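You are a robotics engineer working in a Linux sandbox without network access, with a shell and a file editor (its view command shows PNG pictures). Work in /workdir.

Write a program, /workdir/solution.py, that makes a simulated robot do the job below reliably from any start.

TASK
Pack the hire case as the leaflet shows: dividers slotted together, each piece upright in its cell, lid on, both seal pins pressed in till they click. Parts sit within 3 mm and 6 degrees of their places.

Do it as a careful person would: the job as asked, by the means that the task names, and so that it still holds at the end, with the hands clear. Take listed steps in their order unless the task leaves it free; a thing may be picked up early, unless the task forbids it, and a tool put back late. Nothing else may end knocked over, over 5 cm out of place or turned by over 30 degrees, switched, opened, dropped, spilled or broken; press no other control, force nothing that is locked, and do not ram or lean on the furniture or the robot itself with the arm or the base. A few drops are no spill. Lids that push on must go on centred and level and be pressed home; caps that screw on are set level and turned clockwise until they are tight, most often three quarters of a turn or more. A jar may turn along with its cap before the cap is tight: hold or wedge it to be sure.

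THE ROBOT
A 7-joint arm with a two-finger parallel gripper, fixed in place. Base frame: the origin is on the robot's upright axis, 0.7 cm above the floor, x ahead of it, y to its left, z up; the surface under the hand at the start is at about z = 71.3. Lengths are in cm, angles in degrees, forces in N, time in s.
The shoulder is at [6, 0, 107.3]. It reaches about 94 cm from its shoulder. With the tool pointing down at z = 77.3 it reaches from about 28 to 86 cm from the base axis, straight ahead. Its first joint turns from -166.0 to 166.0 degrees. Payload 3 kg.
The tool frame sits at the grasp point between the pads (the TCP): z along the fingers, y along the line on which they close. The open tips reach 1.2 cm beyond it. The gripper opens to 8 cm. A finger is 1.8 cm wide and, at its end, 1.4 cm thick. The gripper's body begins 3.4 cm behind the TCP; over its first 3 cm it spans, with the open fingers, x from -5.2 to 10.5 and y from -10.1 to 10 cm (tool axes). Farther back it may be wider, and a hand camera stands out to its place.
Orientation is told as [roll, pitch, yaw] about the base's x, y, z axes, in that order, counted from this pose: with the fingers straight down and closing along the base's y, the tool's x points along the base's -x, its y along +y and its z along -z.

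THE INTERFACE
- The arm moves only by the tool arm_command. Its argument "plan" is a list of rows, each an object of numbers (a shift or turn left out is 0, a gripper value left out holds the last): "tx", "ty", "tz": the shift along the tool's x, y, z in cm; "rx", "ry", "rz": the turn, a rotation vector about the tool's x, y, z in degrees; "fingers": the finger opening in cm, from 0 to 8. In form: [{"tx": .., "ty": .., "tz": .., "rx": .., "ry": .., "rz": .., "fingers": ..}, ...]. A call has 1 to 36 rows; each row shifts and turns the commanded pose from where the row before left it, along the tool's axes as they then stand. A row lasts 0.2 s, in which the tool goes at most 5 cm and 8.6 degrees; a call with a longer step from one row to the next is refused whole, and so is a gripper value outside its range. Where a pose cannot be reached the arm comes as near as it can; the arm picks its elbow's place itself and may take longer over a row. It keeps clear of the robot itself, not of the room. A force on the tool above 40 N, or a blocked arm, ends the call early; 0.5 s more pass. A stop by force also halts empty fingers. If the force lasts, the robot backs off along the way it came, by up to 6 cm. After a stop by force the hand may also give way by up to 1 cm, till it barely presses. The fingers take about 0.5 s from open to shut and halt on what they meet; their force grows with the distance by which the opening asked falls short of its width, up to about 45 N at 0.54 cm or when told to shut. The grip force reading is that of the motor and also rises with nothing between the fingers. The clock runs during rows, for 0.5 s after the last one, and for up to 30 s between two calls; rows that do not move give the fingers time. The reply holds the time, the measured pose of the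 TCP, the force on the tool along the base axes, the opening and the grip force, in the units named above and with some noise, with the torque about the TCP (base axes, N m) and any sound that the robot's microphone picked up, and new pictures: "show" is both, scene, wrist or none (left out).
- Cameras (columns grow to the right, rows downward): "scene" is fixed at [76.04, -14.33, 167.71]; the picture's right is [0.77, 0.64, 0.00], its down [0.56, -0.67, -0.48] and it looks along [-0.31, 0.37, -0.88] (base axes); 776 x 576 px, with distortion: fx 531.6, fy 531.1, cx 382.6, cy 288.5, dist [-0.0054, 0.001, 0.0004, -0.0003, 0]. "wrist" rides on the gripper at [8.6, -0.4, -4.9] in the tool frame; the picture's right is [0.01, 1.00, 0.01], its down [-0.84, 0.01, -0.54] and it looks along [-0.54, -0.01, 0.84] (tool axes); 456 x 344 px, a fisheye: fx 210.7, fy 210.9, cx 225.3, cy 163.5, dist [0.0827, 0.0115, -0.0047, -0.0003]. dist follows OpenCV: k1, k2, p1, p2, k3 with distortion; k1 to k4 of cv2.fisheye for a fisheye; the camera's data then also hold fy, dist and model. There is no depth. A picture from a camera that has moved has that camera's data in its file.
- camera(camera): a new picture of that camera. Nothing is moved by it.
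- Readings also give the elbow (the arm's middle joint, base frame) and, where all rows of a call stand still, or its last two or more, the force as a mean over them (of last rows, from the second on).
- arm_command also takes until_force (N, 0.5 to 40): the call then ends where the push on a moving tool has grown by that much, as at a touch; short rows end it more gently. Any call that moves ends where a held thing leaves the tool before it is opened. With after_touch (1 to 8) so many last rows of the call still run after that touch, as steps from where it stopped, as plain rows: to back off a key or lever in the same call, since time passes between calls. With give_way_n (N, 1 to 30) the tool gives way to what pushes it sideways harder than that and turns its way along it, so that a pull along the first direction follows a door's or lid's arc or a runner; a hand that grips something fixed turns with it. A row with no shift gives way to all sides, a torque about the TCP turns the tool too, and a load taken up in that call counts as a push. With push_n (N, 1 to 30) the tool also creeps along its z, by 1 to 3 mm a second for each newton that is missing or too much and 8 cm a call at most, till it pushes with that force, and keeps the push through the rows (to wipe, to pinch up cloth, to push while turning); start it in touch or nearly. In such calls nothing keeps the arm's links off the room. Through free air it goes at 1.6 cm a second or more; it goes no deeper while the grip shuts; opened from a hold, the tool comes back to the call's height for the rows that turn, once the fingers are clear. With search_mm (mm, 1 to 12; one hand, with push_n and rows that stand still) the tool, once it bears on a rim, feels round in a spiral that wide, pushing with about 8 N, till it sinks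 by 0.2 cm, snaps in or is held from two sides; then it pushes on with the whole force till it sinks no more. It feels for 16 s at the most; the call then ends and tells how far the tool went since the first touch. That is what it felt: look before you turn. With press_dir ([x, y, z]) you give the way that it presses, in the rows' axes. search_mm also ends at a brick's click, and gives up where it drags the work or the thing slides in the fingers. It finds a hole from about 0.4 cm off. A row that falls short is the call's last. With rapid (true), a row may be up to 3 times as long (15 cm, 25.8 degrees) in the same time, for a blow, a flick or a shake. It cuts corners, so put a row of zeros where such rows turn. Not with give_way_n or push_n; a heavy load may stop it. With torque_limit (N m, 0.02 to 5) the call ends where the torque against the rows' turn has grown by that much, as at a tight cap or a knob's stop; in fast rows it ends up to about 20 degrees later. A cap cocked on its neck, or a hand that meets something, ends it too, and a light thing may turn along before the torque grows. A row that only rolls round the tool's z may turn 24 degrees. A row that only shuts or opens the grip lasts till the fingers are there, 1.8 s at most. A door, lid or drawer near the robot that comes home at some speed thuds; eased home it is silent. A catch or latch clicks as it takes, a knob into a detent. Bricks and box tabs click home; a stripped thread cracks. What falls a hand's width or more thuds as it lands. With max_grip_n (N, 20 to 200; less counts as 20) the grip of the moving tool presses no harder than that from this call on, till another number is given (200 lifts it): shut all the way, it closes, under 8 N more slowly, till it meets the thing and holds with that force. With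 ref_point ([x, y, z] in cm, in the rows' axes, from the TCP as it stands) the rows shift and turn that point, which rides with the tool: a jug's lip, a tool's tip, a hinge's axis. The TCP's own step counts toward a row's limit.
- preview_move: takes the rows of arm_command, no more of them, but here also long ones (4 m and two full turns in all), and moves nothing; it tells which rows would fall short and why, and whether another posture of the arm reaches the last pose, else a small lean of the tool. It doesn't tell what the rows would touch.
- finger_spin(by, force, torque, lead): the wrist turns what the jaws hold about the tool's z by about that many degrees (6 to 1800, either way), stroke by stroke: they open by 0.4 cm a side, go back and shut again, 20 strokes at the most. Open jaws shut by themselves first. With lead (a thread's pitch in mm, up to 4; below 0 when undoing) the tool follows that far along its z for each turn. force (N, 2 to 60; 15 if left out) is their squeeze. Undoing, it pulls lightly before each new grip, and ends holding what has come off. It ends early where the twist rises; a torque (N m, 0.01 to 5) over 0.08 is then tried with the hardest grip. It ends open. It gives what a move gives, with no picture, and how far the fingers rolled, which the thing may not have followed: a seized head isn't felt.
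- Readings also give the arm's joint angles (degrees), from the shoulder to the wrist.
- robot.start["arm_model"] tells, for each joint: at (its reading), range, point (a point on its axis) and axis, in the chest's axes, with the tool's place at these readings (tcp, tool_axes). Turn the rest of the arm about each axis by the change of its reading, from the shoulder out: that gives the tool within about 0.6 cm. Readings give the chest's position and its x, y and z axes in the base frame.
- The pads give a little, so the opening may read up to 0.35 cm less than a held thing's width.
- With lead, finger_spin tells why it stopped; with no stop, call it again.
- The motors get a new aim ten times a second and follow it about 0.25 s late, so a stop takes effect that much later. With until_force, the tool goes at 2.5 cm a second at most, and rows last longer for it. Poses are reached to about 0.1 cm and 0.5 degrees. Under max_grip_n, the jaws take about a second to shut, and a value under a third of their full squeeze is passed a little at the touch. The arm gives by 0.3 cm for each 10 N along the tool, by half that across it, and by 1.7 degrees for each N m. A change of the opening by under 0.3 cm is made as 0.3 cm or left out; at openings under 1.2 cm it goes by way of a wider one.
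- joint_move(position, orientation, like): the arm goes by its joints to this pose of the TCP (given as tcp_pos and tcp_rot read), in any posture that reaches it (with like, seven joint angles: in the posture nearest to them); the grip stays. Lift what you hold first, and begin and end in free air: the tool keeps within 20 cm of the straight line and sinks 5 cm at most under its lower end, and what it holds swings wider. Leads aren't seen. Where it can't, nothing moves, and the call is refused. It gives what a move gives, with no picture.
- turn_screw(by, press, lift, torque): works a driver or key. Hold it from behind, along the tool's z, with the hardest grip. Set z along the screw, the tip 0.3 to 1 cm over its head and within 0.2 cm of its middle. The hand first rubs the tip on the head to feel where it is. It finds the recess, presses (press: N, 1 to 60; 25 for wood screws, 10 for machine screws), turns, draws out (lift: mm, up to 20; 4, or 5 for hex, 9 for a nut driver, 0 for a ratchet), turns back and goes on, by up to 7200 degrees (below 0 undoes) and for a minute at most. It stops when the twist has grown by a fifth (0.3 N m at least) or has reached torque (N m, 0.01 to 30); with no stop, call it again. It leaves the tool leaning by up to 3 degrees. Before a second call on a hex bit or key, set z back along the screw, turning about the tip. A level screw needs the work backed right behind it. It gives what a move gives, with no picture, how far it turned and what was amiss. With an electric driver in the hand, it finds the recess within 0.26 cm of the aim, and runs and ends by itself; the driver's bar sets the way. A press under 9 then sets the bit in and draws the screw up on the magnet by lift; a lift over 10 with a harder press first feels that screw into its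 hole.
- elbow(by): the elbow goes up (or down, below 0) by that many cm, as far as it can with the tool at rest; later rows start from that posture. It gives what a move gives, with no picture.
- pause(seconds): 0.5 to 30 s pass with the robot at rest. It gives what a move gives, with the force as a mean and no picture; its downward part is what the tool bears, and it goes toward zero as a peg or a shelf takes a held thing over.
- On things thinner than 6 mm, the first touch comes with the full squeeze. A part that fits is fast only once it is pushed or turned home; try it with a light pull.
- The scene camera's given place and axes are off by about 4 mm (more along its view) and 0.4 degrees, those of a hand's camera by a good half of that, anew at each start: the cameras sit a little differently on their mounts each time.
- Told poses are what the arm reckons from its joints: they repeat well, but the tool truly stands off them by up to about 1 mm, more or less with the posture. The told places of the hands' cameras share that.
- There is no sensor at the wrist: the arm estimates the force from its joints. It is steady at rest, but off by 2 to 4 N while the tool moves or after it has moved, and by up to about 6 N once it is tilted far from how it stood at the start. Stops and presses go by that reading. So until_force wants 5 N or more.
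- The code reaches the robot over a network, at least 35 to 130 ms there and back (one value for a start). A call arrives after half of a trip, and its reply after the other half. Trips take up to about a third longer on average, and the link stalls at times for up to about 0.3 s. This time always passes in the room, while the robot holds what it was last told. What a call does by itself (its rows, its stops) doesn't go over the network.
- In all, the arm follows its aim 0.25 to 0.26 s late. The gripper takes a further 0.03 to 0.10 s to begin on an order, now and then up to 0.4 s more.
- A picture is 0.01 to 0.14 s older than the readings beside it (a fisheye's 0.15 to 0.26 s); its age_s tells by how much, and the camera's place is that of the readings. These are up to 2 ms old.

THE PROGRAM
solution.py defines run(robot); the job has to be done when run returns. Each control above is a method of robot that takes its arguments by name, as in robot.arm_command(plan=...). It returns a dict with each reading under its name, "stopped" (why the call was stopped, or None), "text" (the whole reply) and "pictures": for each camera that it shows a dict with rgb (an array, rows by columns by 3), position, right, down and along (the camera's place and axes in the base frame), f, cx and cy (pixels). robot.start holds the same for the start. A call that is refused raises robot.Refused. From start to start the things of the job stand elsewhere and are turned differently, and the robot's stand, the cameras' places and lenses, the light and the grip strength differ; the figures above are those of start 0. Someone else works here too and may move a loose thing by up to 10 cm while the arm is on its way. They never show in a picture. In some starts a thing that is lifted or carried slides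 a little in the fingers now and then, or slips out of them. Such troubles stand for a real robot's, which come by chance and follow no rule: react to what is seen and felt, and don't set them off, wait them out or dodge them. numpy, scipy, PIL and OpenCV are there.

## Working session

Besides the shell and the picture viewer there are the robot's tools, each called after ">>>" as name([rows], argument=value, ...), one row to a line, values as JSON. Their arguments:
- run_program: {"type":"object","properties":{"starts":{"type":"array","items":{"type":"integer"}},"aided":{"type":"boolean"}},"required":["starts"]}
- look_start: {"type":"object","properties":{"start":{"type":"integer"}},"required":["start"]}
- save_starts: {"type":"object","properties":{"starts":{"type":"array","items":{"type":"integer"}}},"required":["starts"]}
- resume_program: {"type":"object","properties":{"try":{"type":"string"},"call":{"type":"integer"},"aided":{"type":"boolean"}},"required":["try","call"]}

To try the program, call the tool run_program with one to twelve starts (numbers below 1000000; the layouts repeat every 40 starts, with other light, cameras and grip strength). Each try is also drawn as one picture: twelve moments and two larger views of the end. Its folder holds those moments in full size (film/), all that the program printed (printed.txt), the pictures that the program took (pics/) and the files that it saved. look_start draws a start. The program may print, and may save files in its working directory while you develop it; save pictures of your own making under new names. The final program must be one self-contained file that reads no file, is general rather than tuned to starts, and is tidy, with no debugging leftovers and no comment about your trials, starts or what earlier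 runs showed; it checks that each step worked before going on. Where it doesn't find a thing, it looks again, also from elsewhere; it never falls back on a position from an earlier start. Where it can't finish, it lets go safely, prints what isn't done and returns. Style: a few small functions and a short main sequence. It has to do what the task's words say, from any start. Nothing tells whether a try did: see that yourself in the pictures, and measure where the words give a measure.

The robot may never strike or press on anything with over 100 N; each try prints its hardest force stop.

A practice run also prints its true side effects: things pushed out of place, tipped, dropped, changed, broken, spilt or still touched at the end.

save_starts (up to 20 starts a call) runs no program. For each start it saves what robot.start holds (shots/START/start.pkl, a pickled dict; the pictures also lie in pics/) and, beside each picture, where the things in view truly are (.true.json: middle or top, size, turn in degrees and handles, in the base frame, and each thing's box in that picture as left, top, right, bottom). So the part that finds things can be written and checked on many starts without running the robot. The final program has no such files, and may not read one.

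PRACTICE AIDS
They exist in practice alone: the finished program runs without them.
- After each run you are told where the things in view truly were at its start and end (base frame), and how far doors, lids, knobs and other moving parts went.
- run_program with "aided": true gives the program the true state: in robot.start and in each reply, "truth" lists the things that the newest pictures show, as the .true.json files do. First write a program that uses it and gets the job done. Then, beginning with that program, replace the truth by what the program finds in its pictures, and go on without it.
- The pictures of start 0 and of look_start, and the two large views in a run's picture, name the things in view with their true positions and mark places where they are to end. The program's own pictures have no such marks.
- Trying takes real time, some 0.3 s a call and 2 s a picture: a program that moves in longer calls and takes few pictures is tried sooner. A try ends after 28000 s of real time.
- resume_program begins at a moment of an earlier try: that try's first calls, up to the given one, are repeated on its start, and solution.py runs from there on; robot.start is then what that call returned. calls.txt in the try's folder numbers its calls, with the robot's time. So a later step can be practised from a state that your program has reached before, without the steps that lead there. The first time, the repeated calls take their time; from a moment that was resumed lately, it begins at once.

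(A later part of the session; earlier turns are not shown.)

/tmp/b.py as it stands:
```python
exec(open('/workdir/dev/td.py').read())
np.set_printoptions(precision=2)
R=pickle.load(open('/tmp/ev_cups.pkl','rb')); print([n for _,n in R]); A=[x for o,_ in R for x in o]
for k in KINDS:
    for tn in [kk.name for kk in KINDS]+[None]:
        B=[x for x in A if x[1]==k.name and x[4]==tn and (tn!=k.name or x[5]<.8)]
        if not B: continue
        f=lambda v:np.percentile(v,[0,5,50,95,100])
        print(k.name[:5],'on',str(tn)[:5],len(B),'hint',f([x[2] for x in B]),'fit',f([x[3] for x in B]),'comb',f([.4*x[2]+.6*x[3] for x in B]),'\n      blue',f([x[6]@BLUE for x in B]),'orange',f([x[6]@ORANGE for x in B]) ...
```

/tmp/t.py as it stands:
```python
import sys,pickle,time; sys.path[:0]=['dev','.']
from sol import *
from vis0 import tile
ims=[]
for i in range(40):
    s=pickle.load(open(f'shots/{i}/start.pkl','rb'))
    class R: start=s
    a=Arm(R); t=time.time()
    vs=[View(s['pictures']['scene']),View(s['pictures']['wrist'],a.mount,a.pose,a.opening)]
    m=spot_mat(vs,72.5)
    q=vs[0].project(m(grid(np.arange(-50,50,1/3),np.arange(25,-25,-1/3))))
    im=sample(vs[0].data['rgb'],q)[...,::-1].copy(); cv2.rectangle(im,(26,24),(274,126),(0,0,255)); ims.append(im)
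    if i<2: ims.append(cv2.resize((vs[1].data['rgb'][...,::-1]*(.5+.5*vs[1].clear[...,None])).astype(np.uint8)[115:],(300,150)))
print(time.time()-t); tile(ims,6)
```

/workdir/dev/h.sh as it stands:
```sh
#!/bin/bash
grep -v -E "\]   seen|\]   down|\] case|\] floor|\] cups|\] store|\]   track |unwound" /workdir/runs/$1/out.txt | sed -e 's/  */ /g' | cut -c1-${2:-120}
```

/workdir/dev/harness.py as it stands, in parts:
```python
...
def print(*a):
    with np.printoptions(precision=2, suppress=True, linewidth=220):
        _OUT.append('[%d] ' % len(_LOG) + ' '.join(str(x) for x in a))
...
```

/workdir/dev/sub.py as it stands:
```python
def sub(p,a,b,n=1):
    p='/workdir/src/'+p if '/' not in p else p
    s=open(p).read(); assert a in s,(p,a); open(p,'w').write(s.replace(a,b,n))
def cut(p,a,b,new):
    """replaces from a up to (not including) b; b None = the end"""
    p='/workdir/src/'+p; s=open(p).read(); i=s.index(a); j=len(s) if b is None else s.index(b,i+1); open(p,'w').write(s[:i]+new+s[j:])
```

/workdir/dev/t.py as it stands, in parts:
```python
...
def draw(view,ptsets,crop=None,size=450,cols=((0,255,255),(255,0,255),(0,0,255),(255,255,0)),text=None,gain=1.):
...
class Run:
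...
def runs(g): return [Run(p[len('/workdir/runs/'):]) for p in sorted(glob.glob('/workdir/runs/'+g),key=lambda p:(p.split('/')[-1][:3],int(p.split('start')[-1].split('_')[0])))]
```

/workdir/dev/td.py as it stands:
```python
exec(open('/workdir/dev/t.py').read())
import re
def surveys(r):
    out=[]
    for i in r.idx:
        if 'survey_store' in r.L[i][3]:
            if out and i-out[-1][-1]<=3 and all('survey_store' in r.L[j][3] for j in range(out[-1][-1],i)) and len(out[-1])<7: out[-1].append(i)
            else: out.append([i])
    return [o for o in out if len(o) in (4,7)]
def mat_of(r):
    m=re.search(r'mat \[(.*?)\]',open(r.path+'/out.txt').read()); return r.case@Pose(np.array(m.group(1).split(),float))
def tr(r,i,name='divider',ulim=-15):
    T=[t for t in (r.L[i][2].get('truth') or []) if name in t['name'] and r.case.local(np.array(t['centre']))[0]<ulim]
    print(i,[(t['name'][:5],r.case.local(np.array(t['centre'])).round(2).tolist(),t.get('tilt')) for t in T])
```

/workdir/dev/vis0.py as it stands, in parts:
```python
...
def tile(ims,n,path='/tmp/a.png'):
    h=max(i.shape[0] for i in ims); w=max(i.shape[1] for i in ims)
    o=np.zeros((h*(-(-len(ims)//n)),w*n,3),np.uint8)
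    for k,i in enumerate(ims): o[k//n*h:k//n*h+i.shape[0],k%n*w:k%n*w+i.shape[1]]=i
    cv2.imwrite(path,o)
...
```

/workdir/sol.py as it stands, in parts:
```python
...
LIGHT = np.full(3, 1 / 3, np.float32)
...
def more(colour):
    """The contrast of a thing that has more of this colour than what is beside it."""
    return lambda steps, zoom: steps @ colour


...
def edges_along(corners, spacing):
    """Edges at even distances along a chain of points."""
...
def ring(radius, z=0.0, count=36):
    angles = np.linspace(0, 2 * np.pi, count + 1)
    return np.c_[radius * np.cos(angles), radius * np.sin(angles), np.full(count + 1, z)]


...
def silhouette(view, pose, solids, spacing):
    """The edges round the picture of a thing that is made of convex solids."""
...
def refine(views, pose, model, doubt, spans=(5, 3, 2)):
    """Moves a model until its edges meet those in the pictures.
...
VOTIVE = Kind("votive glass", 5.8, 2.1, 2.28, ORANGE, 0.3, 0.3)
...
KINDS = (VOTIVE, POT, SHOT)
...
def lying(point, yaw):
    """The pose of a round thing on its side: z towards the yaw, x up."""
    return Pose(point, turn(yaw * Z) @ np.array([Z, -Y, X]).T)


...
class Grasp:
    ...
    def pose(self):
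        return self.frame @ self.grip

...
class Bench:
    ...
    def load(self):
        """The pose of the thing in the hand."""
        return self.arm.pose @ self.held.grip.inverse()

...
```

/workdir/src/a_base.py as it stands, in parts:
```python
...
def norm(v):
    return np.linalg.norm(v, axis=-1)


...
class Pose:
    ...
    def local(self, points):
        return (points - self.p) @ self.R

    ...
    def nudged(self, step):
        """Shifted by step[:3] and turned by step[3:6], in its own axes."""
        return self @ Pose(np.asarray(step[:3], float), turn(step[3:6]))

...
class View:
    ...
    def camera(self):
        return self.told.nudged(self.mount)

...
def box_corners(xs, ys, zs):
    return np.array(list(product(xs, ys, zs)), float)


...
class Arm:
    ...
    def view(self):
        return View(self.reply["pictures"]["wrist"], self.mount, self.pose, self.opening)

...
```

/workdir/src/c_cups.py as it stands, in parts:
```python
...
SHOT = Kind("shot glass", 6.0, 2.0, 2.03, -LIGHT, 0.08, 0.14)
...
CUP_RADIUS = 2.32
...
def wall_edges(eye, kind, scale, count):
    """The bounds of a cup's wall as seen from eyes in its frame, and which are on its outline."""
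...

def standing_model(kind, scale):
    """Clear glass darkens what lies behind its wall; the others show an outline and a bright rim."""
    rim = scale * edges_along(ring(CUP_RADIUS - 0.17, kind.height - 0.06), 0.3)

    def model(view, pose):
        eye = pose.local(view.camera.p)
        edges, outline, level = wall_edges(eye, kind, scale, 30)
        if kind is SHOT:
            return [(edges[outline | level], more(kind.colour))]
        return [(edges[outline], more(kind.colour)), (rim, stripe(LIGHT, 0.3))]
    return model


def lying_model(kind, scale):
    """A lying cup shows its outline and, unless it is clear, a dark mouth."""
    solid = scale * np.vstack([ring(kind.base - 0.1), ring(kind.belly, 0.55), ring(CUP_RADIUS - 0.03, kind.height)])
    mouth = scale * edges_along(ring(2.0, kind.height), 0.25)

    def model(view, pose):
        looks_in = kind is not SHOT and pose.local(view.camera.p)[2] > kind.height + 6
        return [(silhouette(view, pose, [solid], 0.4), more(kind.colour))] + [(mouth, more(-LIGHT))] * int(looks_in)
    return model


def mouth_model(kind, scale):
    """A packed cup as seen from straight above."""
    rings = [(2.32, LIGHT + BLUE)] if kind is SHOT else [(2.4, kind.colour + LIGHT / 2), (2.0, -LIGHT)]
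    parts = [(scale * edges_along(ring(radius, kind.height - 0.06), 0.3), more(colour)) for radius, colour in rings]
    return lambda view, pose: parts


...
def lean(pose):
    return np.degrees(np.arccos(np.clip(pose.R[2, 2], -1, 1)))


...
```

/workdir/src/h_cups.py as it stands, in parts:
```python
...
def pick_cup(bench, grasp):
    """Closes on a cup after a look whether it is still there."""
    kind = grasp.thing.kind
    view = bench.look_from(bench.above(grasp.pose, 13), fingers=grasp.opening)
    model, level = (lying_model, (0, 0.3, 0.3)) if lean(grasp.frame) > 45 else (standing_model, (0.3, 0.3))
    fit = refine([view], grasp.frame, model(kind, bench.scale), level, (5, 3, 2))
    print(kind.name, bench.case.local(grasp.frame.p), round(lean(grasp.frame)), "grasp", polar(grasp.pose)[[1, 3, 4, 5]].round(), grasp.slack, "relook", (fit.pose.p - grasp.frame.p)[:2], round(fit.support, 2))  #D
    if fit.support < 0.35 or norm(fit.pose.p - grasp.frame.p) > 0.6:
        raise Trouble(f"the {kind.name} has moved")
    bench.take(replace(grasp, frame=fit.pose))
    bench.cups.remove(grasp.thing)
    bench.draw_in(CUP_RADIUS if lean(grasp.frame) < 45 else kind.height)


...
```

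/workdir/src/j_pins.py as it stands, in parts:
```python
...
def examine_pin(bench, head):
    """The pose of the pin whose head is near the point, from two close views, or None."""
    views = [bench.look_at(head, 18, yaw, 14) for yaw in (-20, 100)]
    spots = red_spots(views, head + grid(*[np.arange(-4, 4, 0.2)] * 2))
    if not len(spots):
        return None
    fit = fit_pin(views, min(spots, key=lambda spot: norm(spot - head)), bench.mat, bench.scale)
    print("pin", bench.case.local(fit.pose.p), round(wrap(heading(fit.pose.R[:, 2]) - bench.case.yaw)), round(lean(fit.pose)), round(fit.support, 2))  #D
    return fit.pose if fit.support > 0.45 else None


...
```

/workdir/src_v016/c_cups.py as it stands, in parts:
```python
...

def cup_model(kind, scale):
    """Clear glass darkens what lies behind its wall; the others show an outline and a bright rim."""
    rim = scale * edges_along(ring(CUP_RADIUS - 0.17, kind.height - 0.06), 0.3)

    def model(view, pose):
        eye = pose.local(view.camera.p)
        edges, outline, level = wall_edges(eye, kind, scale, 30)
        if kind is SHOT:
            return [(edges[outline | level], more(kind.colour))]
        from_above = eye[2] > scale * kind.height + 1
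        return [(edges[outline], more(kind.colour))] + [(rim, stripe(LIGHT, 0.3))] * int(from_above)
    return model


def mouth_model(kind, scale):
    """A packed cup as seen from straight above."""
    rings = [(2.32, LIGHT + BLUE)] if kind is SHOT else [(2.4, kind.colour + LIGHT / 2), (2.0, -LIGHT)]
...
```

```bash
cd /workdir && cat > /tmp/e.py <<'E'
exec(open('/workdir/dev/sub.py').read())
cut('c_cups.py','def standing_model','def mouth_model','''def cup_model(kind, scale):
    """A cup shows its outline and a dark mouth; clear glass only darkens what lies behind its wall."""
    solid = scale * np.vstack([ring(kind.base - 0.1), ring(kind.belly, 0.55), ring(CUP_RADIUS - 0.03, kind.height)])
    mouth = scale * edges_along(ring(2.0, kind.height), 0.25)

    def model(view, pose):
        eye = pose.local(view.camera.p)
        if kind is SHOT and lean(pose) < 45:
            edges, outline, level = wall_edges(eye, kind, scale, 30)
            return [(edges[outline | level], more(kind.colour))]
        looks_in = kind is not SHOT and eye[2] > kind.height + 6
        return [(silhouette(view, pose, [solid], 0.4), more(kind.colour))] + [(mouth, more(-LIGHT))] * int(looks_in)
    return model


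''')
sub('c_cups.py','standing_model(','cup_model(')
sub('c_cups.py','lying_model(','cup_model(')
sub('h_cups.py','''    model, level = (lying_model, (0, 0.3, 0.3)) if lean(grasp.frame) > 45 else (standing_model, (0.3, 0.3))
    fit = refine([view], grasp.frame, model(kind, bench.scale), level, (5, 3, 2))''','''    level = (0, 0.3, 0.3) if lean(grasp.frame) > 45 else (0.3, 0.3)
    fit = refine([view], grasp.frame, cup_model(kind, bench.scale), level, (5, 3, 2))''')
sub('j_pins.py','fit.pose if fit.support > 0.45','fit.pose if fit.support > 0.58')
E
python3 /tmp/e.py; dev/mk.sh dev/inj_cups.py dev/harness.py; time OMP_NUM_THREADS=1 python3 dev/ev_cups.py;  python3 /tmp/b.py | grep hint; cat > /tmp/c.py <<'E'
exec(open('/workdir/dev/td.py').read())
np.set_printoptions(precision=2)
R=pickle.load(open('/tmp/ev_cups.pkl','rb')); A=[x for o,_ in R for x in o]
for x in A:
    if x[1]==x[4] and (x[5]>.35 or abs(x[8]-x[9])>4 or x[3]<.42) and x[5]<2: print(x[0],x[1],'%.2f %.2f d %.2f'%(x[2],x[3],x[5]),x[7],round(x[8]),x[9])
E
python3 /tmp/c.py
```

```text
[0, 1, 2, 3, 4, 5, 6, 7, 9, 10, 12, 13, 15, 16, 17, 18, 19, 20, 21, 22, 23, 25, 27, 30]
votiv on votiv 96 hint [0.39 0.57 0.72 0.82 0.88] fit [0.46 0.52 0.67 0.82 0.91] comb [0.51 0.56 0.69 0.78 0.85] 
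sauce on sauce 72 hint [0.44 0.54 0.7  0.83 0.84] fit [0.48 0.53 0.73 0.86 0.97] comb [0.46 0.55 0.73 0.83 0.87] 
sauce on None 27 hint [0.31 0.34 0.75 0.83 0.86] fit [0.16 0.22 0.75 0.86 0.86] comb [0.22 0.27 0.73 0.82 0.83] 
shot  on votiv 4 hint [0.2  0.2  0.2  0.23 0.24] fit [0.18 0.18 0.2  0.22 0.23] comb [0.19 0.19 0.21 0.22 0.22] 
shot  on sauce 14 hint [0.19 0.2  0.21 0.27 0.29] fit [0.11 0.14 0.21 0.25 0.3 ] comb [0.15 0.17 0.21 0.25 0.27] 
shot  on shot  95 hint [0.21 0.26 0.44 0.56 0.66] fit [0.34 0.44 0.55 0.65 0.69] comb [0.35 0.39 0.5  0.61 0.65] 
shot  on None 841 hint [0.17 0.19 0.22 0.29 0.41] fit [0.06 0.12 0.19 0.28 0.42] comb [0.11 0.16 0.21 0.27 0.38] 
012_start3 shot glass 0.29 0.39 d 0.10 [20.72 -1.54  3.  ] 0 0
016_start22 shot glass 0.37 0.34 d 0.03 [ -1.18 -20.75   2.4 ] 0 0
020_start13 shot glass 0.33 0.39 d 0.18 [ 36.03 -15.36   3.  ] 0 0
real	0m54.181s
user	1m43.323s
sys	0m1.589s
```

>>> run_program(starts=[25,16,5,30], aided=true)

```text
start 25: the program ran to its end; ended at 1667 s after 460 calls; force stops 0; side effects: none; picture: runs/029_start25/film.png
truly, at the start (base frame, cm): long divider middle [27.9, 50.0, 74.7], turned 129.0 degrees; long divider middle [30.0, 51.7, 74.7], turned 129.0 degrees; short divider middle [20.9, 43.9, 74.7], turned 125.0 degrees; short divider middle [23.8, 46.7, 74.7], turned 129.0 degrees; short divider middle [25.9, 48.4, 74.7], turned 129.0 degrees; shot glass middle [62.3, 9.2, 75.7], turned -14.0 degrees; shot glass middle [64.5, -7.5, 75.7], turned -69.0 degrees; shot glass middle [49.9, 14.8, 75.7], turned 155.0 degrees; shot glass middle [41.6, 20.4, 75.7], turned -24.0 degrees; votive glass middle [80.7, -1.3, 75.4], turned -59.0 degrees; votive glass middle [72.3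, 13.4, 75.6], turned 104.0 degrees; votive glass middle [79.4, 28.0, 75.4], turned -1.0 degrees; votive glass middle [87.5, 6.8, 75.6], turned 149.0 degrees; sauce pot middle [76.9, 4.7, 75.5], turned 46.0 degrees; sauce pot middle [73.9, -7.4, 75.2], turned -21.0 degrees; sauce pot middle [56.6, 3.6, 75.5], turned 169.0 degrees
truly, at the end (base frame, cm): long divider middle [27.9, 50.0, 74.7], turned 129.0 degrees; long divider middle [30.0, 51.7, 74.7], turned 129.0 degrees; short divider middle [20.9, 43.9, 74.7], turned 125.0 degrees; short divider middle [23.8, 46.7, 74.7], turned 129.0 degrees; short divider middle [25.9, 48.4, 74.7], turned 129.0 degrees; shot glass middle [35.2, 35.3, 75.7], turned -123.0 degrees; shot glass middle [64.5, -7.5, 75.7], turned -69.0 degrees; shot glass middle [59.4, 39.8, 76.1], turned 179.0 degrees; shot glass middle [41.6, 20.4, 75.7], turned -24.0 degrees; votive glass middle [51.1, 40.5, 76.0], turned -50.0 degrees; votive glass middle [73.9, 26.9, 74.9], turned -79.0 degrees; votive glass middle [79.4, 28.0, 75.4], turned -1.0 degrees; votive glass middle [87.5, 6.8, 75.6], turned 149.0 degrees; sauce pot middle [76.9, 4.7, 75.5], turned 46.0 degrees; sauce pot middle [71.5, 15.0, 74.8], turned -89.0 degrees; sauce pot middle [56.7, 3.6, 75.5], turned 170.0 degrees
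cpu 159 calls 461 pics 299

start 16: the program ran to its end; ended at 774 s after 192 calls; force stops 0; side effects: none; picture: runs/029_start16/film.png
truly, at the start (base frame, cm): long divider middle [23.2, 48.5, 74.9], turned 131.0 degrees; long divider middle [25.3, 49.3, 74.9], turned 134.0 degrees; short divider middle [17.4, 41.9, 74.9], turned -48.0 degrees; short divider middle [19.4, 45.2, 74.9], turned 131.0 degrees; short divider middle [21.3, 46.8, 74.9], turned 131.0 degrees; shot glass middle [76.7, 1.9, 75.6], turned -175.0 degrees; shot glass middle [34.5, 18.4, 75.6], turned -178.0 degrees; shot glass middle [50.5, -0.4, 75.6], turned -40.0 degrees; shot glass middle [74.0, 18.3, 75.9], turned -83.0 degrees; votive glass middle [66.8, -2.2, 75.8], turned 14.0 degrees; votive glass middle [52.8, 10.6, 75.8], turned 3.0 degrees; votive glass middle [65.0, 3.1, 75.8], turned 33.0 degrees; votive glass middle [65.4, 20.0, 75.8], turned -173.0 degrees; sauce pot middle [83.8, 5.6, 75.2], turned -111.0 degrees; sauce pot middle [58.3, -9.2, 75.2], turned -66.0 degrees; sauce pot middle [86.9, 13.1, 75.5], turned -48.0 degrees
truly, at the end (base frame, cm): long divider middle [23.2, 48.5, 74.9], turned 131.0 degrees; long divider middle [25.3, 49.3, 74.9], turned 134.0 degrees; short divider middle [17.4, 41.9, 74.9], turned -48.0 degrees; short divider middle [19.4, 45.2, 74.9], turned 131.0 degrees; short divider middle [21.3, 46.8, 74.9], turned 131.0 degrees; shot glass middle [76.7, 1.9, 75.6], turned -175.0 degrees; shot glass middle [34.5, 18.4, 75.6], turned -178.0 degrees; shot glass middle [50.5, -0.4, 75.6], turned -40.0 degrees; shot glass middle [74.0, 18.3, 75.9], turned -83.0 degrees; votive glass middle [66.8, -2.2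, 75.8], turned 14.0 degrees; votive glass middle [52.8, 10.6, 75.8], turned 3.0 degrees; votive glass middle [65.0, 3.1, 75.8], turned 33.0 degrees; votive glass middle [65.1, 21.6, 75.1], turned -175.0 degrees; sauce pot middle [83.8, 5.6, 75.2], turned -111.0 degrees; sauce pot middle [58.3, -9.2, 75.2], turned -66.0 degrees; sauce pot middle [86.9, 13.0, 75.5], turned -49.0 degrees
cpu 50 calls 193 pics 149

start 5: the program ran to its end; ended at 564 s after 149 calls; force stops 0; side effects: none; picture: runs/029_start5/film.png
truly, at the start (base frame, cm): long divider middle [17.5, 59.8, 74.5], turned 136.0 degrees; long divider middle [19.3, 61.7, 74.5], turned 136.0 degrees; short divider middle [13.8, 52.0, 74.5], turned 130.0 degrees; short divider middle [13.9, 56.0, 74.5], turned -50.0 degrees; short divider middle [14.9, 59.2, 74.5], turned 133.0 degrees; shot glass middle [63.1, 34.7, 75.6], turned -172.0 degrees; shot glass middle [41.4, 25.1, 75.6], turned 41.0 degrees; shot glass middle [69.4, 42.7, 75.6], turned -135.0 degrees; shot glass middle [77.9, 17.7, 75.0], turned 139.0 degrees; votive glass middle [28.9, 36.2, 75.5], turned 45.0 degrees; votive glass middle [65.9, 24.5, 75.5], turned -29.0 degrees; votive glass middle [74.3, 36.5, 75.5], turned 157.0 degrees; votive glass middle [84.1, 28.1, 75.5], turned -85.0 degrees; sauce pot middle [66.0, 9.1, 75.4], turned 144.0 degrees; sauce pot middle [68.8, 17.6, 75.4], turned -39.0 degrees; sauce pot middle [74.3, 23.1, 75.4], turned 67.0 degrees
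truly, at the end (base frame, cm): long divider middle [17.5, 59.8, 74.5], turned 136.0 degrees; long divider middle [19.3, 61.7, 74.5], turned 136.0 degrees; short divider middle [13.8, 52.0, 74.5], turned 130.0 degrees; short divider middle [13.9, 56.0, 74.5], turned -50.0 degrees; short divider middle [14.9, 59.2, 74.5], turned 133.0 degrees; shot glass middle [63.1, 34.7, 75.6], turned -172.0 degrees; shot glass middle [41.4, 25.1, 75.6], turned 41.0 degrees; shot glass middle [69.4, 42.7, 75.6], turned -135.0 degrees; shot glass middle [77.9, 17.7, 75.0], turned 139.0 degrees; votive glass middle [28.9, 36.2, 75.5], turned 45.0 degrees; votive glass middle [65.3, 25.8, 74.7], turned -123.0 degrees; votive glass middle [74.3, 36.5, 75.5], turned 157.0 degrees; votive glass middle [84.1, 28.1, 75.5], turned -85.0 degrees; sauce pot middle [66.0, 9.1, 75.4], turned 144.0 degrees; sauce pot middle [68.8, 17.6, 75.4], turned -39.0 degrees; sauce pot middle [74.3, 23.1, 75.4], turned 67.0 degrees
cpu 40 calls 150 pics 106

start 30: the program ran to its end; ended at 1383 s after 341 calls; force stops 1, the hardest at 40 N; side effects: none; picture: runs/029_start30/film.png
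truly, at the start (base frame, cm): long divider middle [21.8, 56.2, 73.7], turned 131.0 degrees; long divider middle [23.8, 57.9, 73.7], turned 131.0 degrees; short divider middle [15.9, 51.1, 73.7], turned 131.0 degrees; short divider middle [17.9, 52.8, 73.7], turned 131.0 degrees; short divider middle [19.8, 54.5, 73.7], turned 131.0 degrees; shot glass middle [71.7, 33.1, 74.7], turned 140.0 degrees; shot glass middle [85.5, 16.6, 74.5], turned -98.0 degrees; shot glass middle [59.3, 5.6, 74.7], turned -133.0 degrees; shot glass middle [48.2, 17.6, 74.7], turned 20.0 degrees; votive glass middle [53.7, 2.2, 74.4], turned 9.0 degrees; votive glass middle [82.5, 25.8, 74.4], turned -28.0 degrees; votive glass middle [75.4, 14.0, 74.6], turned -155.0 degrees; votive glass middle [69.4, 20.0, 74.6], turned 157.0 degrees; sauce pot middle [65.6, 25.4, 74.5], turned 115.0 degrees; sauce pot middle [68.8, 9.8, 74.5], turned 153.0 degrees; sauce pot middle [58.0, 17.5, 74.5], turned 161.0 degrees
truly, at the end (base frame, cm): long divider middle [21.8, 56.2, 73.7], turned 131.0 degrees; long divider middle [23.8, 57.9, 73.7], turned 131.0 degrees; short divider middle [15.9, 51.1, 73.7], turned 131.0 degrees; short divider middle [17.9, 52.8, 73.7], turned 131.0 degrees; short divider middle [19.8, 54.5, 73.7], turned 131.0 degrees; shot glass middle [53.1, 47.3, 75.1], turned 153.0 degrees; shot glass middle [78.9, 20.0, 73.8], turned -136.0 degrees; shot glass middle [59.3, 5.6, 74.7], turned -133.0 degrees; shot glass middle [48.2, 17.6, 74.7], turned 20.0 degrees; votive glass middle [44.8, 47.9, 75.0], turned 51.0 degrees; votive glass middle [82.5, 25.9, 74.4], turned -28.0 degrees; votive glass middle [74.9, 13.6, 74.6], turned -155.0 degrees; votive glass middle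 [68.2, 20.9, 73.9], turned 77.0 degrees; sauce pot middle [66.1, 26.6, 73.8], turned 159.0 degrees; sauce pot middle [68.8, 9.8, 74.5], turned 153.0 degrees; sauce pot middle [58.0, 17.5, 74.5], turned 161.0 degrees
cpu 102 calls 342 pics 231
```

```bash
cd /workdir; for s in 25 16 5 30; do echo == $s; dev/h.sh 029_start$s | awk '/ lid /{p=1} p || !/\] pin/' | grep -v -E "\] pin .* 0\.[0-4][0-9]?$"; done
```

```text
== 25
[31] votive glass [25.37 -0.24 0. ] 0 grasp [ 68. 49. -30. 26.] 2.6 relook [-0.07 -0. ] 0.74
[38] DROP votive glass 0
[38] TROUBLE dropped
[49] examined votive glass [25.01 1.24] 90 0.75 [(0, 51, 0.15), (90, -68, 0.8)]
[52] ends [24.07 3.92 2.23] 89 -69 0.88
[64] votive glass [24.07 3.92 2.23] 89 grasp [68. 49. -0. 0.] 2.6 relook [-0.05 -0.02] 0.91
[70] aside [14.75 6.72 2.2 ] [ 21. 74. 75. 174. -0. -0.]
[87] examined votive glass [15.64 9.34] 90 0.55 [(0, 51, 0.19), (95, -116, 0.66)]
[89] ends [17.3 12.21 2.39] 93 -115 0.62
[99] votive glass [41.42 -2.94 -0.28] 12 grasp [75. 76. 9. 8.] 2.6 relook [-0.07 0.05] 0.72
[103] drawn in [-3.13 -3.9 0.6 ]
[116] shot glass [ 22.58 -10.69 0. ] 0 grasp [ 57. 51. -31. 25.] 2.6 relook [-0.15 -0.06] 0.64
[123] DROP shot glass 0
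[123] TROUBLE dropped
[134] examined votive glass [16.09 9.34] 90 0.56 [(0, 51, 0.18), (94, -116, 0.61)]
[136] ends [17.44 12.13 2.39] 93 -115 0.58
[139] examined shot glass [ -9.52 -29.17] 0 0.31 [(0, 51, 0.18), (88, -162, 0.25)]
[143] examined shot glass [22.31 -9.56] 90 0.54 [(0, 51, 0.14), (87, -66, 0.81)]
[146] ends [20.81 -6.07 1.89] 87 -66 0.81
[158] shot glass [20.81 -6.07 1.89] 87 grasp [58. 53. -3. 2.] 2.6 relook [-0.02 0.03] 0.84
[164] aside [26.31 1.69 2.2 ] [10. 66. 75. 20. -0. 0.]
[181] examined votive glass [16.09 9.34] 90 0.56 [(0, 51, 0.17), (90, -117, 0.64)]
[183] ends [17.39 11.97 2.46] 96 -116 0.59
[186] examined shot glass [ -8.05 -28.92] 0 0.29 [(0, 51, 0.16), (90, 135, 0.25)]
[192] examined shot glass [35.72 5.95] 0 0.29 [(0, 51, 0.19)]
[195] examined shot glass [-20.26 -12.39] 0 0.28 [(0, 51, 0.2), (90, -52, 0.31)]
[199] examined shot glass [25.97 -1. ] 90 0.61 [(0, 51, 0.16), (87, -99, 0.85)]
[201] ends [26.39 1.76 1.88] 87 -99 0.85
[211] shot glass [26.39 1.76 1.88] 87 grasp [ 66. 199. 16. -46.] 2.6 relook [ 0.03 -0.03] 0.8
[216] aside [-14.89 -15.53 0. ] [50. 46. 77. 85. 38. -3.]
[233] examined votive glass [16.09 9.34] 90 0.56 [(0, 51, 0.19), (91, -117, 0.66)]
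[235] ends [17.46 12.11 2.41] 93 -116 0.6
[247] shot glass [ 10.33 -16.95 0. ] 0 grasp [46. 41. 0. -0.] 2.6 relook [-0.01 0.02] 0.56
[261] sauce pot [ 42.23 -12.25 -0.32] 10 grasp [ 69. 70. -31. 22.] 2.6 relook [-0.11 0.02] 0.91
[265] drawn in [-4.22 -0.44 0.6 ]
[271] DROP sauce pot 0
[271] TROUBLE dropped
[282] examined votive glass [16.09 9.34] 90 0.55 [(0, 51, 0.17), (93, -116, 0.67)]
[284] ends [17.42 12.13 2.36] 93 -115 0.59
[287] examined sauce pot [ 37.16 -10.91] 90 0.72 [(0, 51, 0.16), (89, -69, 0.83)]
[290] ends [36.19 -8.13 1.99] 88 -69 0.83
[302] sauce pot [36.19 -8.13 1.99] 88 grasp [65. 63. -2. 1.] 2.6 relook [ 0.01 -0.01] 0.91
[307] aside [26.28 1.71 2.2 ] [ 12. 66. 75. -12. 0. 0.]
[324] examined votive glass [16.09 9.34] 90 0.55 [(0, 51, 0.17), (91, -116, 0.67)]
[326] ends [17.43 12.13 2.43] 94 -115 0.6
[329] examined sauce pot [23.22 -0.83] 0 0.32 [(0, 51, 0.17), (88, -128, 0.91)]
[331] ends [25.65 2.21 2.02] 89 -128 0.89
[345] sauce pot [25.65 2.21 2.02] 89 grasp [ 66. -12. -4. -18.] 2.6 relook [0.05 0.01] 0.96
[349] TROUBLE the hand has no room
[362] examined votive glass [16.09 9.34] 90 0.54 [(0, 51, 0.17), (91, -116, 0.65)]
[364] ends [17.41 12.11 2.46] 94 -115 0.62
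[367] examined sauce pot [23.17 -0.86] 0 0.3 [(0, 51, 0.15), (88, -128, 0.91)]
[369] ends [25.63 2.21 2.03] 89 -128 0.88
[379] sauce pot [25.63 2.21 2.03] 89 grasp [ 66. -12. -4. -18.] 2.6 relook [-0.01 0.03] 0.97
[383] TROUBLE the hand has no room
[396] examined votive glass [16.09 9.34] 90 0.54 [(0, 51, 0.19), (93, -116, 0.65)]
[398] ends [17.37 12.12 2.38] 93 -115 0.59
[401] examined sauce pot [23.21 -0.84] 0 0.3 [(0, 51, 0.15), (88, -129, 0.92)]
[403] ends [25.63 2.21 2.04] 89 -129 0.9
[413] sauce pot [25.63 2.21 2.04] 89 grasp [ 66. -13. -4. -18.] 2.6 relook [0.01 0.03] 0.94
[417] TROUBLE the hand has no room
[430] examined votive glass [16.09 8.89] 90 0.55 [(0, 51, 0.19), (92, -117, 0.64)]
[432] ends [17.45 11.87 2.44] 94 -116 0.6
[435] examined sauce pot [23.76 -0.12] 90 0.79 [(0, 51, 0.12), (88, -129, 0.94)]
[437] ends [25.56 1.92 2.02] 89 -129 0.93
[449] sauce pot [25.56 1.92 2.02] 89 grasp [ 66. -13. -4. -18.] 2.6 relook [0.01 0.05] 0.96
[453] TROUBLE the hand has no room
[457] Stopped because the hand has no room. Not done: pieces, lid, seal pins.
cpu 159 calls 461 pics 299
== 16
[32] examined shot glass [ 25.3 -22.75] 9 0.36 [(10, -85, 0.5), (85, 12, 0.2)]
[34] votive glass [19.63 2. 0. ] 0 grasp [ 63. 71. -38. 13.] 2.6 relook [ 0.05 -0.06] 0.48
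[41] DROP votive glass 0
[41] TROUBLE dropped
[52] examined votive glass [18.22 2.57] 90 0.75 [(0, 49, 0.16), (90, -38, 0.68)]
[54] ends [15.85 4.4 2.43] 92 -37 0.73
[57] examined shot glass [ 25.33 -22.69] 9 0.38 [(10, -86, 0.49), (87, -23, 0.19)]
[71] votive glass [15.85 4.4 2.43] 92 grasp [ 62. -106. -13. 4.] 1.0 relook [0.05 0.08] 0.97
[74] TROUBLE the hand has no room
[87] examined votive glass [18.22 3.02] 90 0.79 [(0, 49, 0.15), (90, -38, 0.75)]
[89] ends [15.96 4.49 2.43] 92 -37 0.73
[92] examined shot glass [ 25.47 -22.61] 9 0.39 [(9, -89, 0.44), (92, -41, 0.22)]
[108] votive glass [15.96 4.49 2.43] 92 grasp [ 62. 74. -17. 5.] 1.0 relook [ 0.05 -0.01] 0.73
[111] TROUBLE the hand has no room
[124] examined votive glass [17.19 3.77] 0 0.29 [(0, 50, 0.15), (90, -37, 0.77)]
[126] ends [15.91 4.5 2.42] 92 -37 0.76
[129] examined shot glass [ 25.53 -22.54] 10 0.38 [(10, -85, 0.5), (90, 13, 0.18)]
[145] votive glass [15.91 4.5 2.42] 92 grasp [ 63. 75. -17. 5.] 1.0 relook [0.01 0.02] 0.79
[148] TROUBLE the hand has no room
[161] examined votive glass [17.25 3.87] 0 0.28 [(0, 50, 0.17), (90, -36, 0.76)]
[163] ends [15.91 4.52 2.42] 92 -36 0.74
[166] examined shot glass [ 25.55 -22.52] 10 0.37 [(9, -86, 0.5), (91, -158, 0.25)]
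[182] votive glass [15.91 4.52 2.42] 92 grasp [ 63. 75. -17. 5.] 1.0 relook [0.06 0.02] 0.82
[185] TROUBLE the hand has no room
[189] Stopped because the hand has no room. Not done: pieces, lid, seal pins.
cpu 50 calls 193 pics 149
== 5
[31] votive glass [28.85 -3.59 0. ] 0 grasp [ 65. 128. -32. -24.] 2.6 relook [-0.05 -0.08] 0.53
[38] DROP votive glass 0
[38] TROUBLE dropped
[49] examined votive glass [28.81 -3.45] 0 0.29 [(0, 44, 0.16), (89, 13, 0.83)]
[51] ends [24.7 -4.32 2.28] 89 13 0.79
[58] votive glass [24.7 -4.32 2.28] 89 grasp [ 65. 127. -1. -1.] 2.6 relook [ 0.01 -0.02] 0.82
[61] TROUBLE the hand has no room
[74] examined votive glass [28.83 -3.45] 0 0.31 [(0, 44, 0.13), (90, 13, 0.77)]
[76] ends [24.66 -4.31 2.31] 89 13 0.78
[85] votive glass [24.66 -4.31 2.31] 89 grasp [ 65. -53. -0. -0.] 2.6 relook [-0.05 0.03] 0.98
[88] TROUBLE the hand has no room
[101] examined votive glass [28.82 -3.34] 0 0.33 [(0, 44, 0.15), (90, 13, 0.8)]
[103] ends [24.69 -4.32 2.25] 89 12 0.78
[112] votive glass [24.69 -4.32 2.25] 89 grasp [ 65. 126. -1. -1.] 2.6 relook [ 0.01 -0.04] 0.85
[115] TROUBLE the hand has no room
[128] examined votive glass [28.63 -2.75] 0 0.3 [(0, 44, 0.13), (92, 11, 0.74)]
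[130] ends [24.56 -3.79 2.35] 91 11 0.75
[139] votive glass [24.56 -3.79 2.35] 91 grasp [ 65. -56. 1. 1.] 2.6 relook [-0.01 0.03] 0.95
[142] TROUBLE the hand has no room
[146] Stopped because the hand has no room. Not done: pieces, lid, seal pins.
cpu 40 calls 150 pics 106
== 30
[31] votive glass [28.19 0.21 0. ] 0 grasp [ 67. 147. -22. -34.] 2.6 relook [ 0. -0.03] 0.66
[38] DROP votive glass 0
[38] TROUBLE dropped
[49] examined votive glass [26.77 -0.26] 90 0.72 [(0, 49, 0.21), (92, 35, 0.73)]
[51] ends [24.37 -1.87 2.22] 91 35 0.76
[74] votive glass [ 31.3 -22.97 -0.33] 9 grasp [47. 43. 5. -7.] 2.6 relook [-0. 0.01] 0.76
[78] drawn in [-2.25 1.98 0.6 ]
[91] shot glass [40.82 10.03 -0.14] 13 grasp [ 82. 123. -22. -15.] 2.6 relook [-0.09 -0.06] 0.45
[95] drawn in [-3.57 0.48 0.6 ]
[101] TROUBLE stopped in row 7: the force on the tool passed its limit at 40 N (the readings are from after the stop); t
[118] examined votive glass [26.77 -0.26] 90 0.73 [(0, 49, 0.19), (91, 35, 0.73)]
[120] ends [24.37 -1.83 2.21] 91 35 0.76
[123] examined shot glass [-21.97 1.97] 0 0.34 [(0, 49, 0.17), (91, 90, 0.23)]
[127] examined shot glass [34.4 7.44] 90 0.54 [(0, 49, 0.21), (89, 2, 0.79)]
[129] ends [31.42 7.24 1.95] 89 2 0.77
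[139] shot glass [19.77 10.51 0. ] 0 grasp [74. 48. 0. -0.] 2.6 relook [0.03 0.06] 0.57
[153] sauce pot [21.54 0.79 0. ] 0 grasp [ 65. 52. -31. 25.] 2.6 relook [-0.04 0.03] 0.84
[160] DROP sauce pot 0
[160] TROUBLE dropped
[171] examined votive glass [26.26 -0.62] 0 0.28 [(0, 49, 0.19), (89, 36, 0.83)]
[173] ends [24.31 -1.82 2.28] 92 36 0.85
[176] examined sauce pot [20.94 2.13] 90 0.8 [(0, 49, 0.13), (90, -56, 0.8)]
[179] ends [19.58 4.4 2.05] 89 -57 0.8
[182] examined shot glass [-22.03 2.24] 0 0.32 [(0, 49, 0.19), (90, -123, 0.17)]
[186] examined shot glass [35.3 7.44] 90 0.51 [(0, 49, 0.21), (88, 2, 0.79)]
[188] ends [31.41 7.17 1.87] 88 2 0.77
[198] sauce pot [19.58 4.4 2.05] 89 grasp [ 65. 52. 15. -12.] 2.6 relook [0. 0.03] 0.81
[202] TROUBLE the hand has no room
[215] examined votive glass [26.15 -0.67] 0 0.29 [(0, 49, 0.2), (89, 35, 0.83)]
[217] ends [24.29 -1.81 2.24] 91 35 0.84
[220] examined sauce pot [21.74 1.03] 0 0.29 [(0, 49, 0.17), (89, -57, 0.8)]
[223] ends [19.61 4.4 2.05] 89 -57 0.8
[226] examined shot glass [-22.04 2.2 ] 0 0.31 [(0, 49, 0.16)]
[230] examined shot glass [34.4 6.99] 90 0.48 [(0, 49, 0.18), (90, 2, 0.8)]
[232] ends [31.44 7.16 1.97] 90 2 0.77
[242] sauce pot [19.61 4.4 2.05] 89 grasp [ 65. 51. 15. -12.] 2.6 relook [-0.04 -0.03] 0.77
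[246] TROUBLE the hand has no room
[259] examined votive glass [26.22 -0.58] 0 0.29 [(0, 49, 0.18), (89, 35, 0.81)]
[261] ends [24.28 -1.82 2.27] 92 36 0.83
[264] examined sauce pot [21.73 0.95] 0 0.3 [(0, 49, 0.15), (89, -57, 0.82)]
[267] ends [19.59 4.4 1.99] 89 -57 0.79
[270] examined shot glass [-21.88 1.89] 0 0.31 [(0, 49, 0.18), (90, -157, 0.13)]
[274] examined shot glass [35.3 7.44] 90 0.5 [(0, 49, 0.22), (88, 2, 0.8)]
[276] ends [31.39 7.18 1.85] 88 2 0.76
[286] sauce pot [19.59 4.4 1.99] 89 grasp [ 65. 51. 15. -12.] 2.6 relook [-0.02 0.07] 0.79
[290] TROUBLE the hand has no room
[303] examined votive glass [26.06 -0.6 ] 0 0.28 [(0, 49, 0.18), (88, 35, 0.8)]
[305] ends [24.3 -1.74 2.24] 91 35 0.84
[308] examined sauce pot [21.75 1.02] 0 0.29 [(0, 49, 0.13), (89, -57, 0.81)]
[311] ends [19.57 4.44 2.01] 89 -57 0.8
[314] examined shot glass [-22.04 1.99] 0 0.31 [(0, 49, 0.19)]
[318] examined shot glass [34.4 7.44] 90 0.56 [(0, 49, 0.2), (89, 2, 0.84)]
[320] ends [31.43 7.24 1.95] 90 2 0.78
[330] sauce pot [19.57 4.44 2.01] 89 grasp [ 65. 51. 15. -12.] 2.6 relook [0.01 0.01] 0.8
[334] TROUBLE the hand has no room
[338] Stopped because the hand has no room. Not done: pieces, lid, seal pins.
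cpu 102 calls 342 pics 231
```

```bash
cd /workdir && cat > /tmp/a.py <<'E'
exec(open('/workdir/dev/td.py').read())
for p,a,b in (('029_start5',56,62),('029_start16',69,75),('029_start25',343,350),('029_start30',196,203)):
    r=Run(p)
    print(p,[(i,r.L[i][0][:4],r.L[i][3].split('/')[-3]) for i in range(a,b)])
r=Run('029_start25'); s=r.scale
I=[i for i in r.idx if 82<i<89 and 'examine_cup' in r.L[i][3]]; V=[r.view(i) for i in I]; print(I)
P=r.case@lying(np.array([17.3,12.21,2.25]),-115)
F=[refine(V,g,cup_model(VOTIVE,s),(0.2, 0.6, 0.6, 7, 2), (6, 4, 3, 2)) for g in (P,P.nudged([0, 0, s * 5.8, 180, 0, 0]))]
print([(r.case.local(f.pose.p),f.support) for f in F])
ims=[draw(v,[f.pose(np.vstack([e[:,0] for e,_ in cup_model(VOTIVE,s)(v,f.pose)]))],P([0,0,3])+box_corners(*[(-3,3)]*3),300) for f in F for v in V]
tile(ims,5)
E
python3 /tmp/a.py
```

```text
029_start5 [(56, 'prev', 'choose_cup'), (57, 'arm_', 'look_from'), (58, 'arm_', 'feel'), (59, 'arm_', 'feel'), (60, 'arm_', 'close_on'), (61, 'arm_', 'release')]
029_start16 [(69, 'prev', 'choose_cup'), (70, 'arm_', 'look_from'), (71, 'arm_', 'feel'), (72, 'arm_', 'feel'), (73, 'arm_', 'close_on'), (74, 'arm_', 'release')]
029_start25 [(343, 'prev', 'choose_cup'), (344, 'arm_', 'look_from'), (345, 'arm_', 'feel'), (346, 'arm_', 'feel'), (347, 'arm_', 'close_on'), (348, 'prev', 'put_aside'), (349, 'arm_', 'release')]
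029_start30 [(196, 'prev', 'choose_cup'), (197, 'arm_', 'look_from'), (198, 'arm_', 'feel'), (199, 'arm_', 'feel'), (200, 'arm_', 'close_on'), (201, 'prev', 'put_aside'), (202, 'arm_', 'release')]
[84, 85, 86, 87, 88]
[(array([17.272, 12.244,  2.368]), np.float64(0.6172506738544474)), (array([14.741,  6.882,  2.378]), np.float64(0.5053763440860215))]
```

View /tmp/a.png

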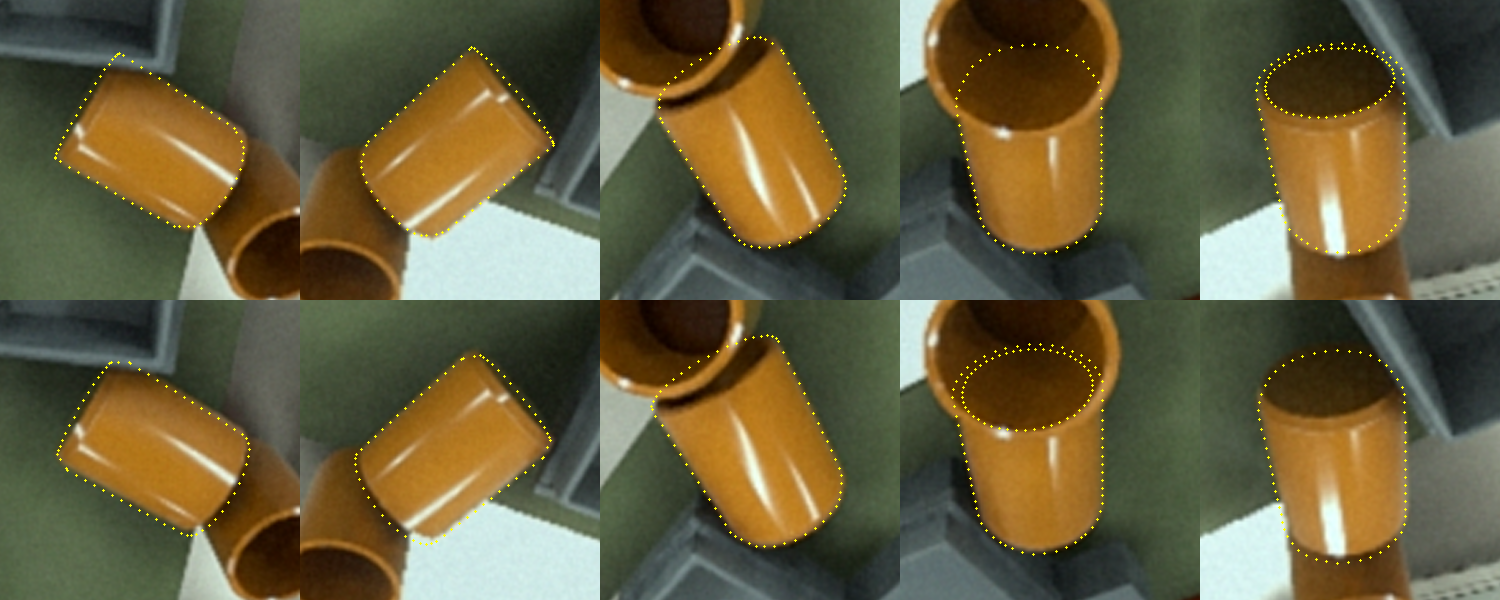

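```bash
cd /workdir && cat > /tmp/a.py <<'E'
exec(open('/workdir/dev/td.py').read())
D=[]; ims=[]
for r in runs('029*'):
    txt=open(r.path+'/out.txt').read(); seen=[]
    for m in re.finditer(r'examined (\w+ \w+) .*\n\[(\d+)\]   ends \[(.*?)\] (\d+) (-?\d+)',re.sub(r'.*unwound.*\n','',txt)):
        kind=[k for k in KINDS if k.name==m.group(1)][0]; n=int(m.group(2)); p=np.array(m.group(3).split(),float)
        I=[i for i in r.idx if i<n][-5:]; P=r.case@lying(p,float(m.group(5)))
        D.append((r.path[14:],I,kind.name,P.p,P.R))
        if any(norm(p-q)<1 for q in seen): continue
        seen.append(p)
        ims+=[draw(r.view(i),[],P([0,0,3])+box_corners(*[(-2.3,2.3)]*3),200,text=t) for i,t in zip(I[-2:],('foot? %d'%(len(D)-1),'mouth?'))]
pickle.dump(D,open('/workdir/dev/lying2.pkl','wb'))
tile(ims,8)
E
python3 /tmp/a.py
```

```text
(no output)
```

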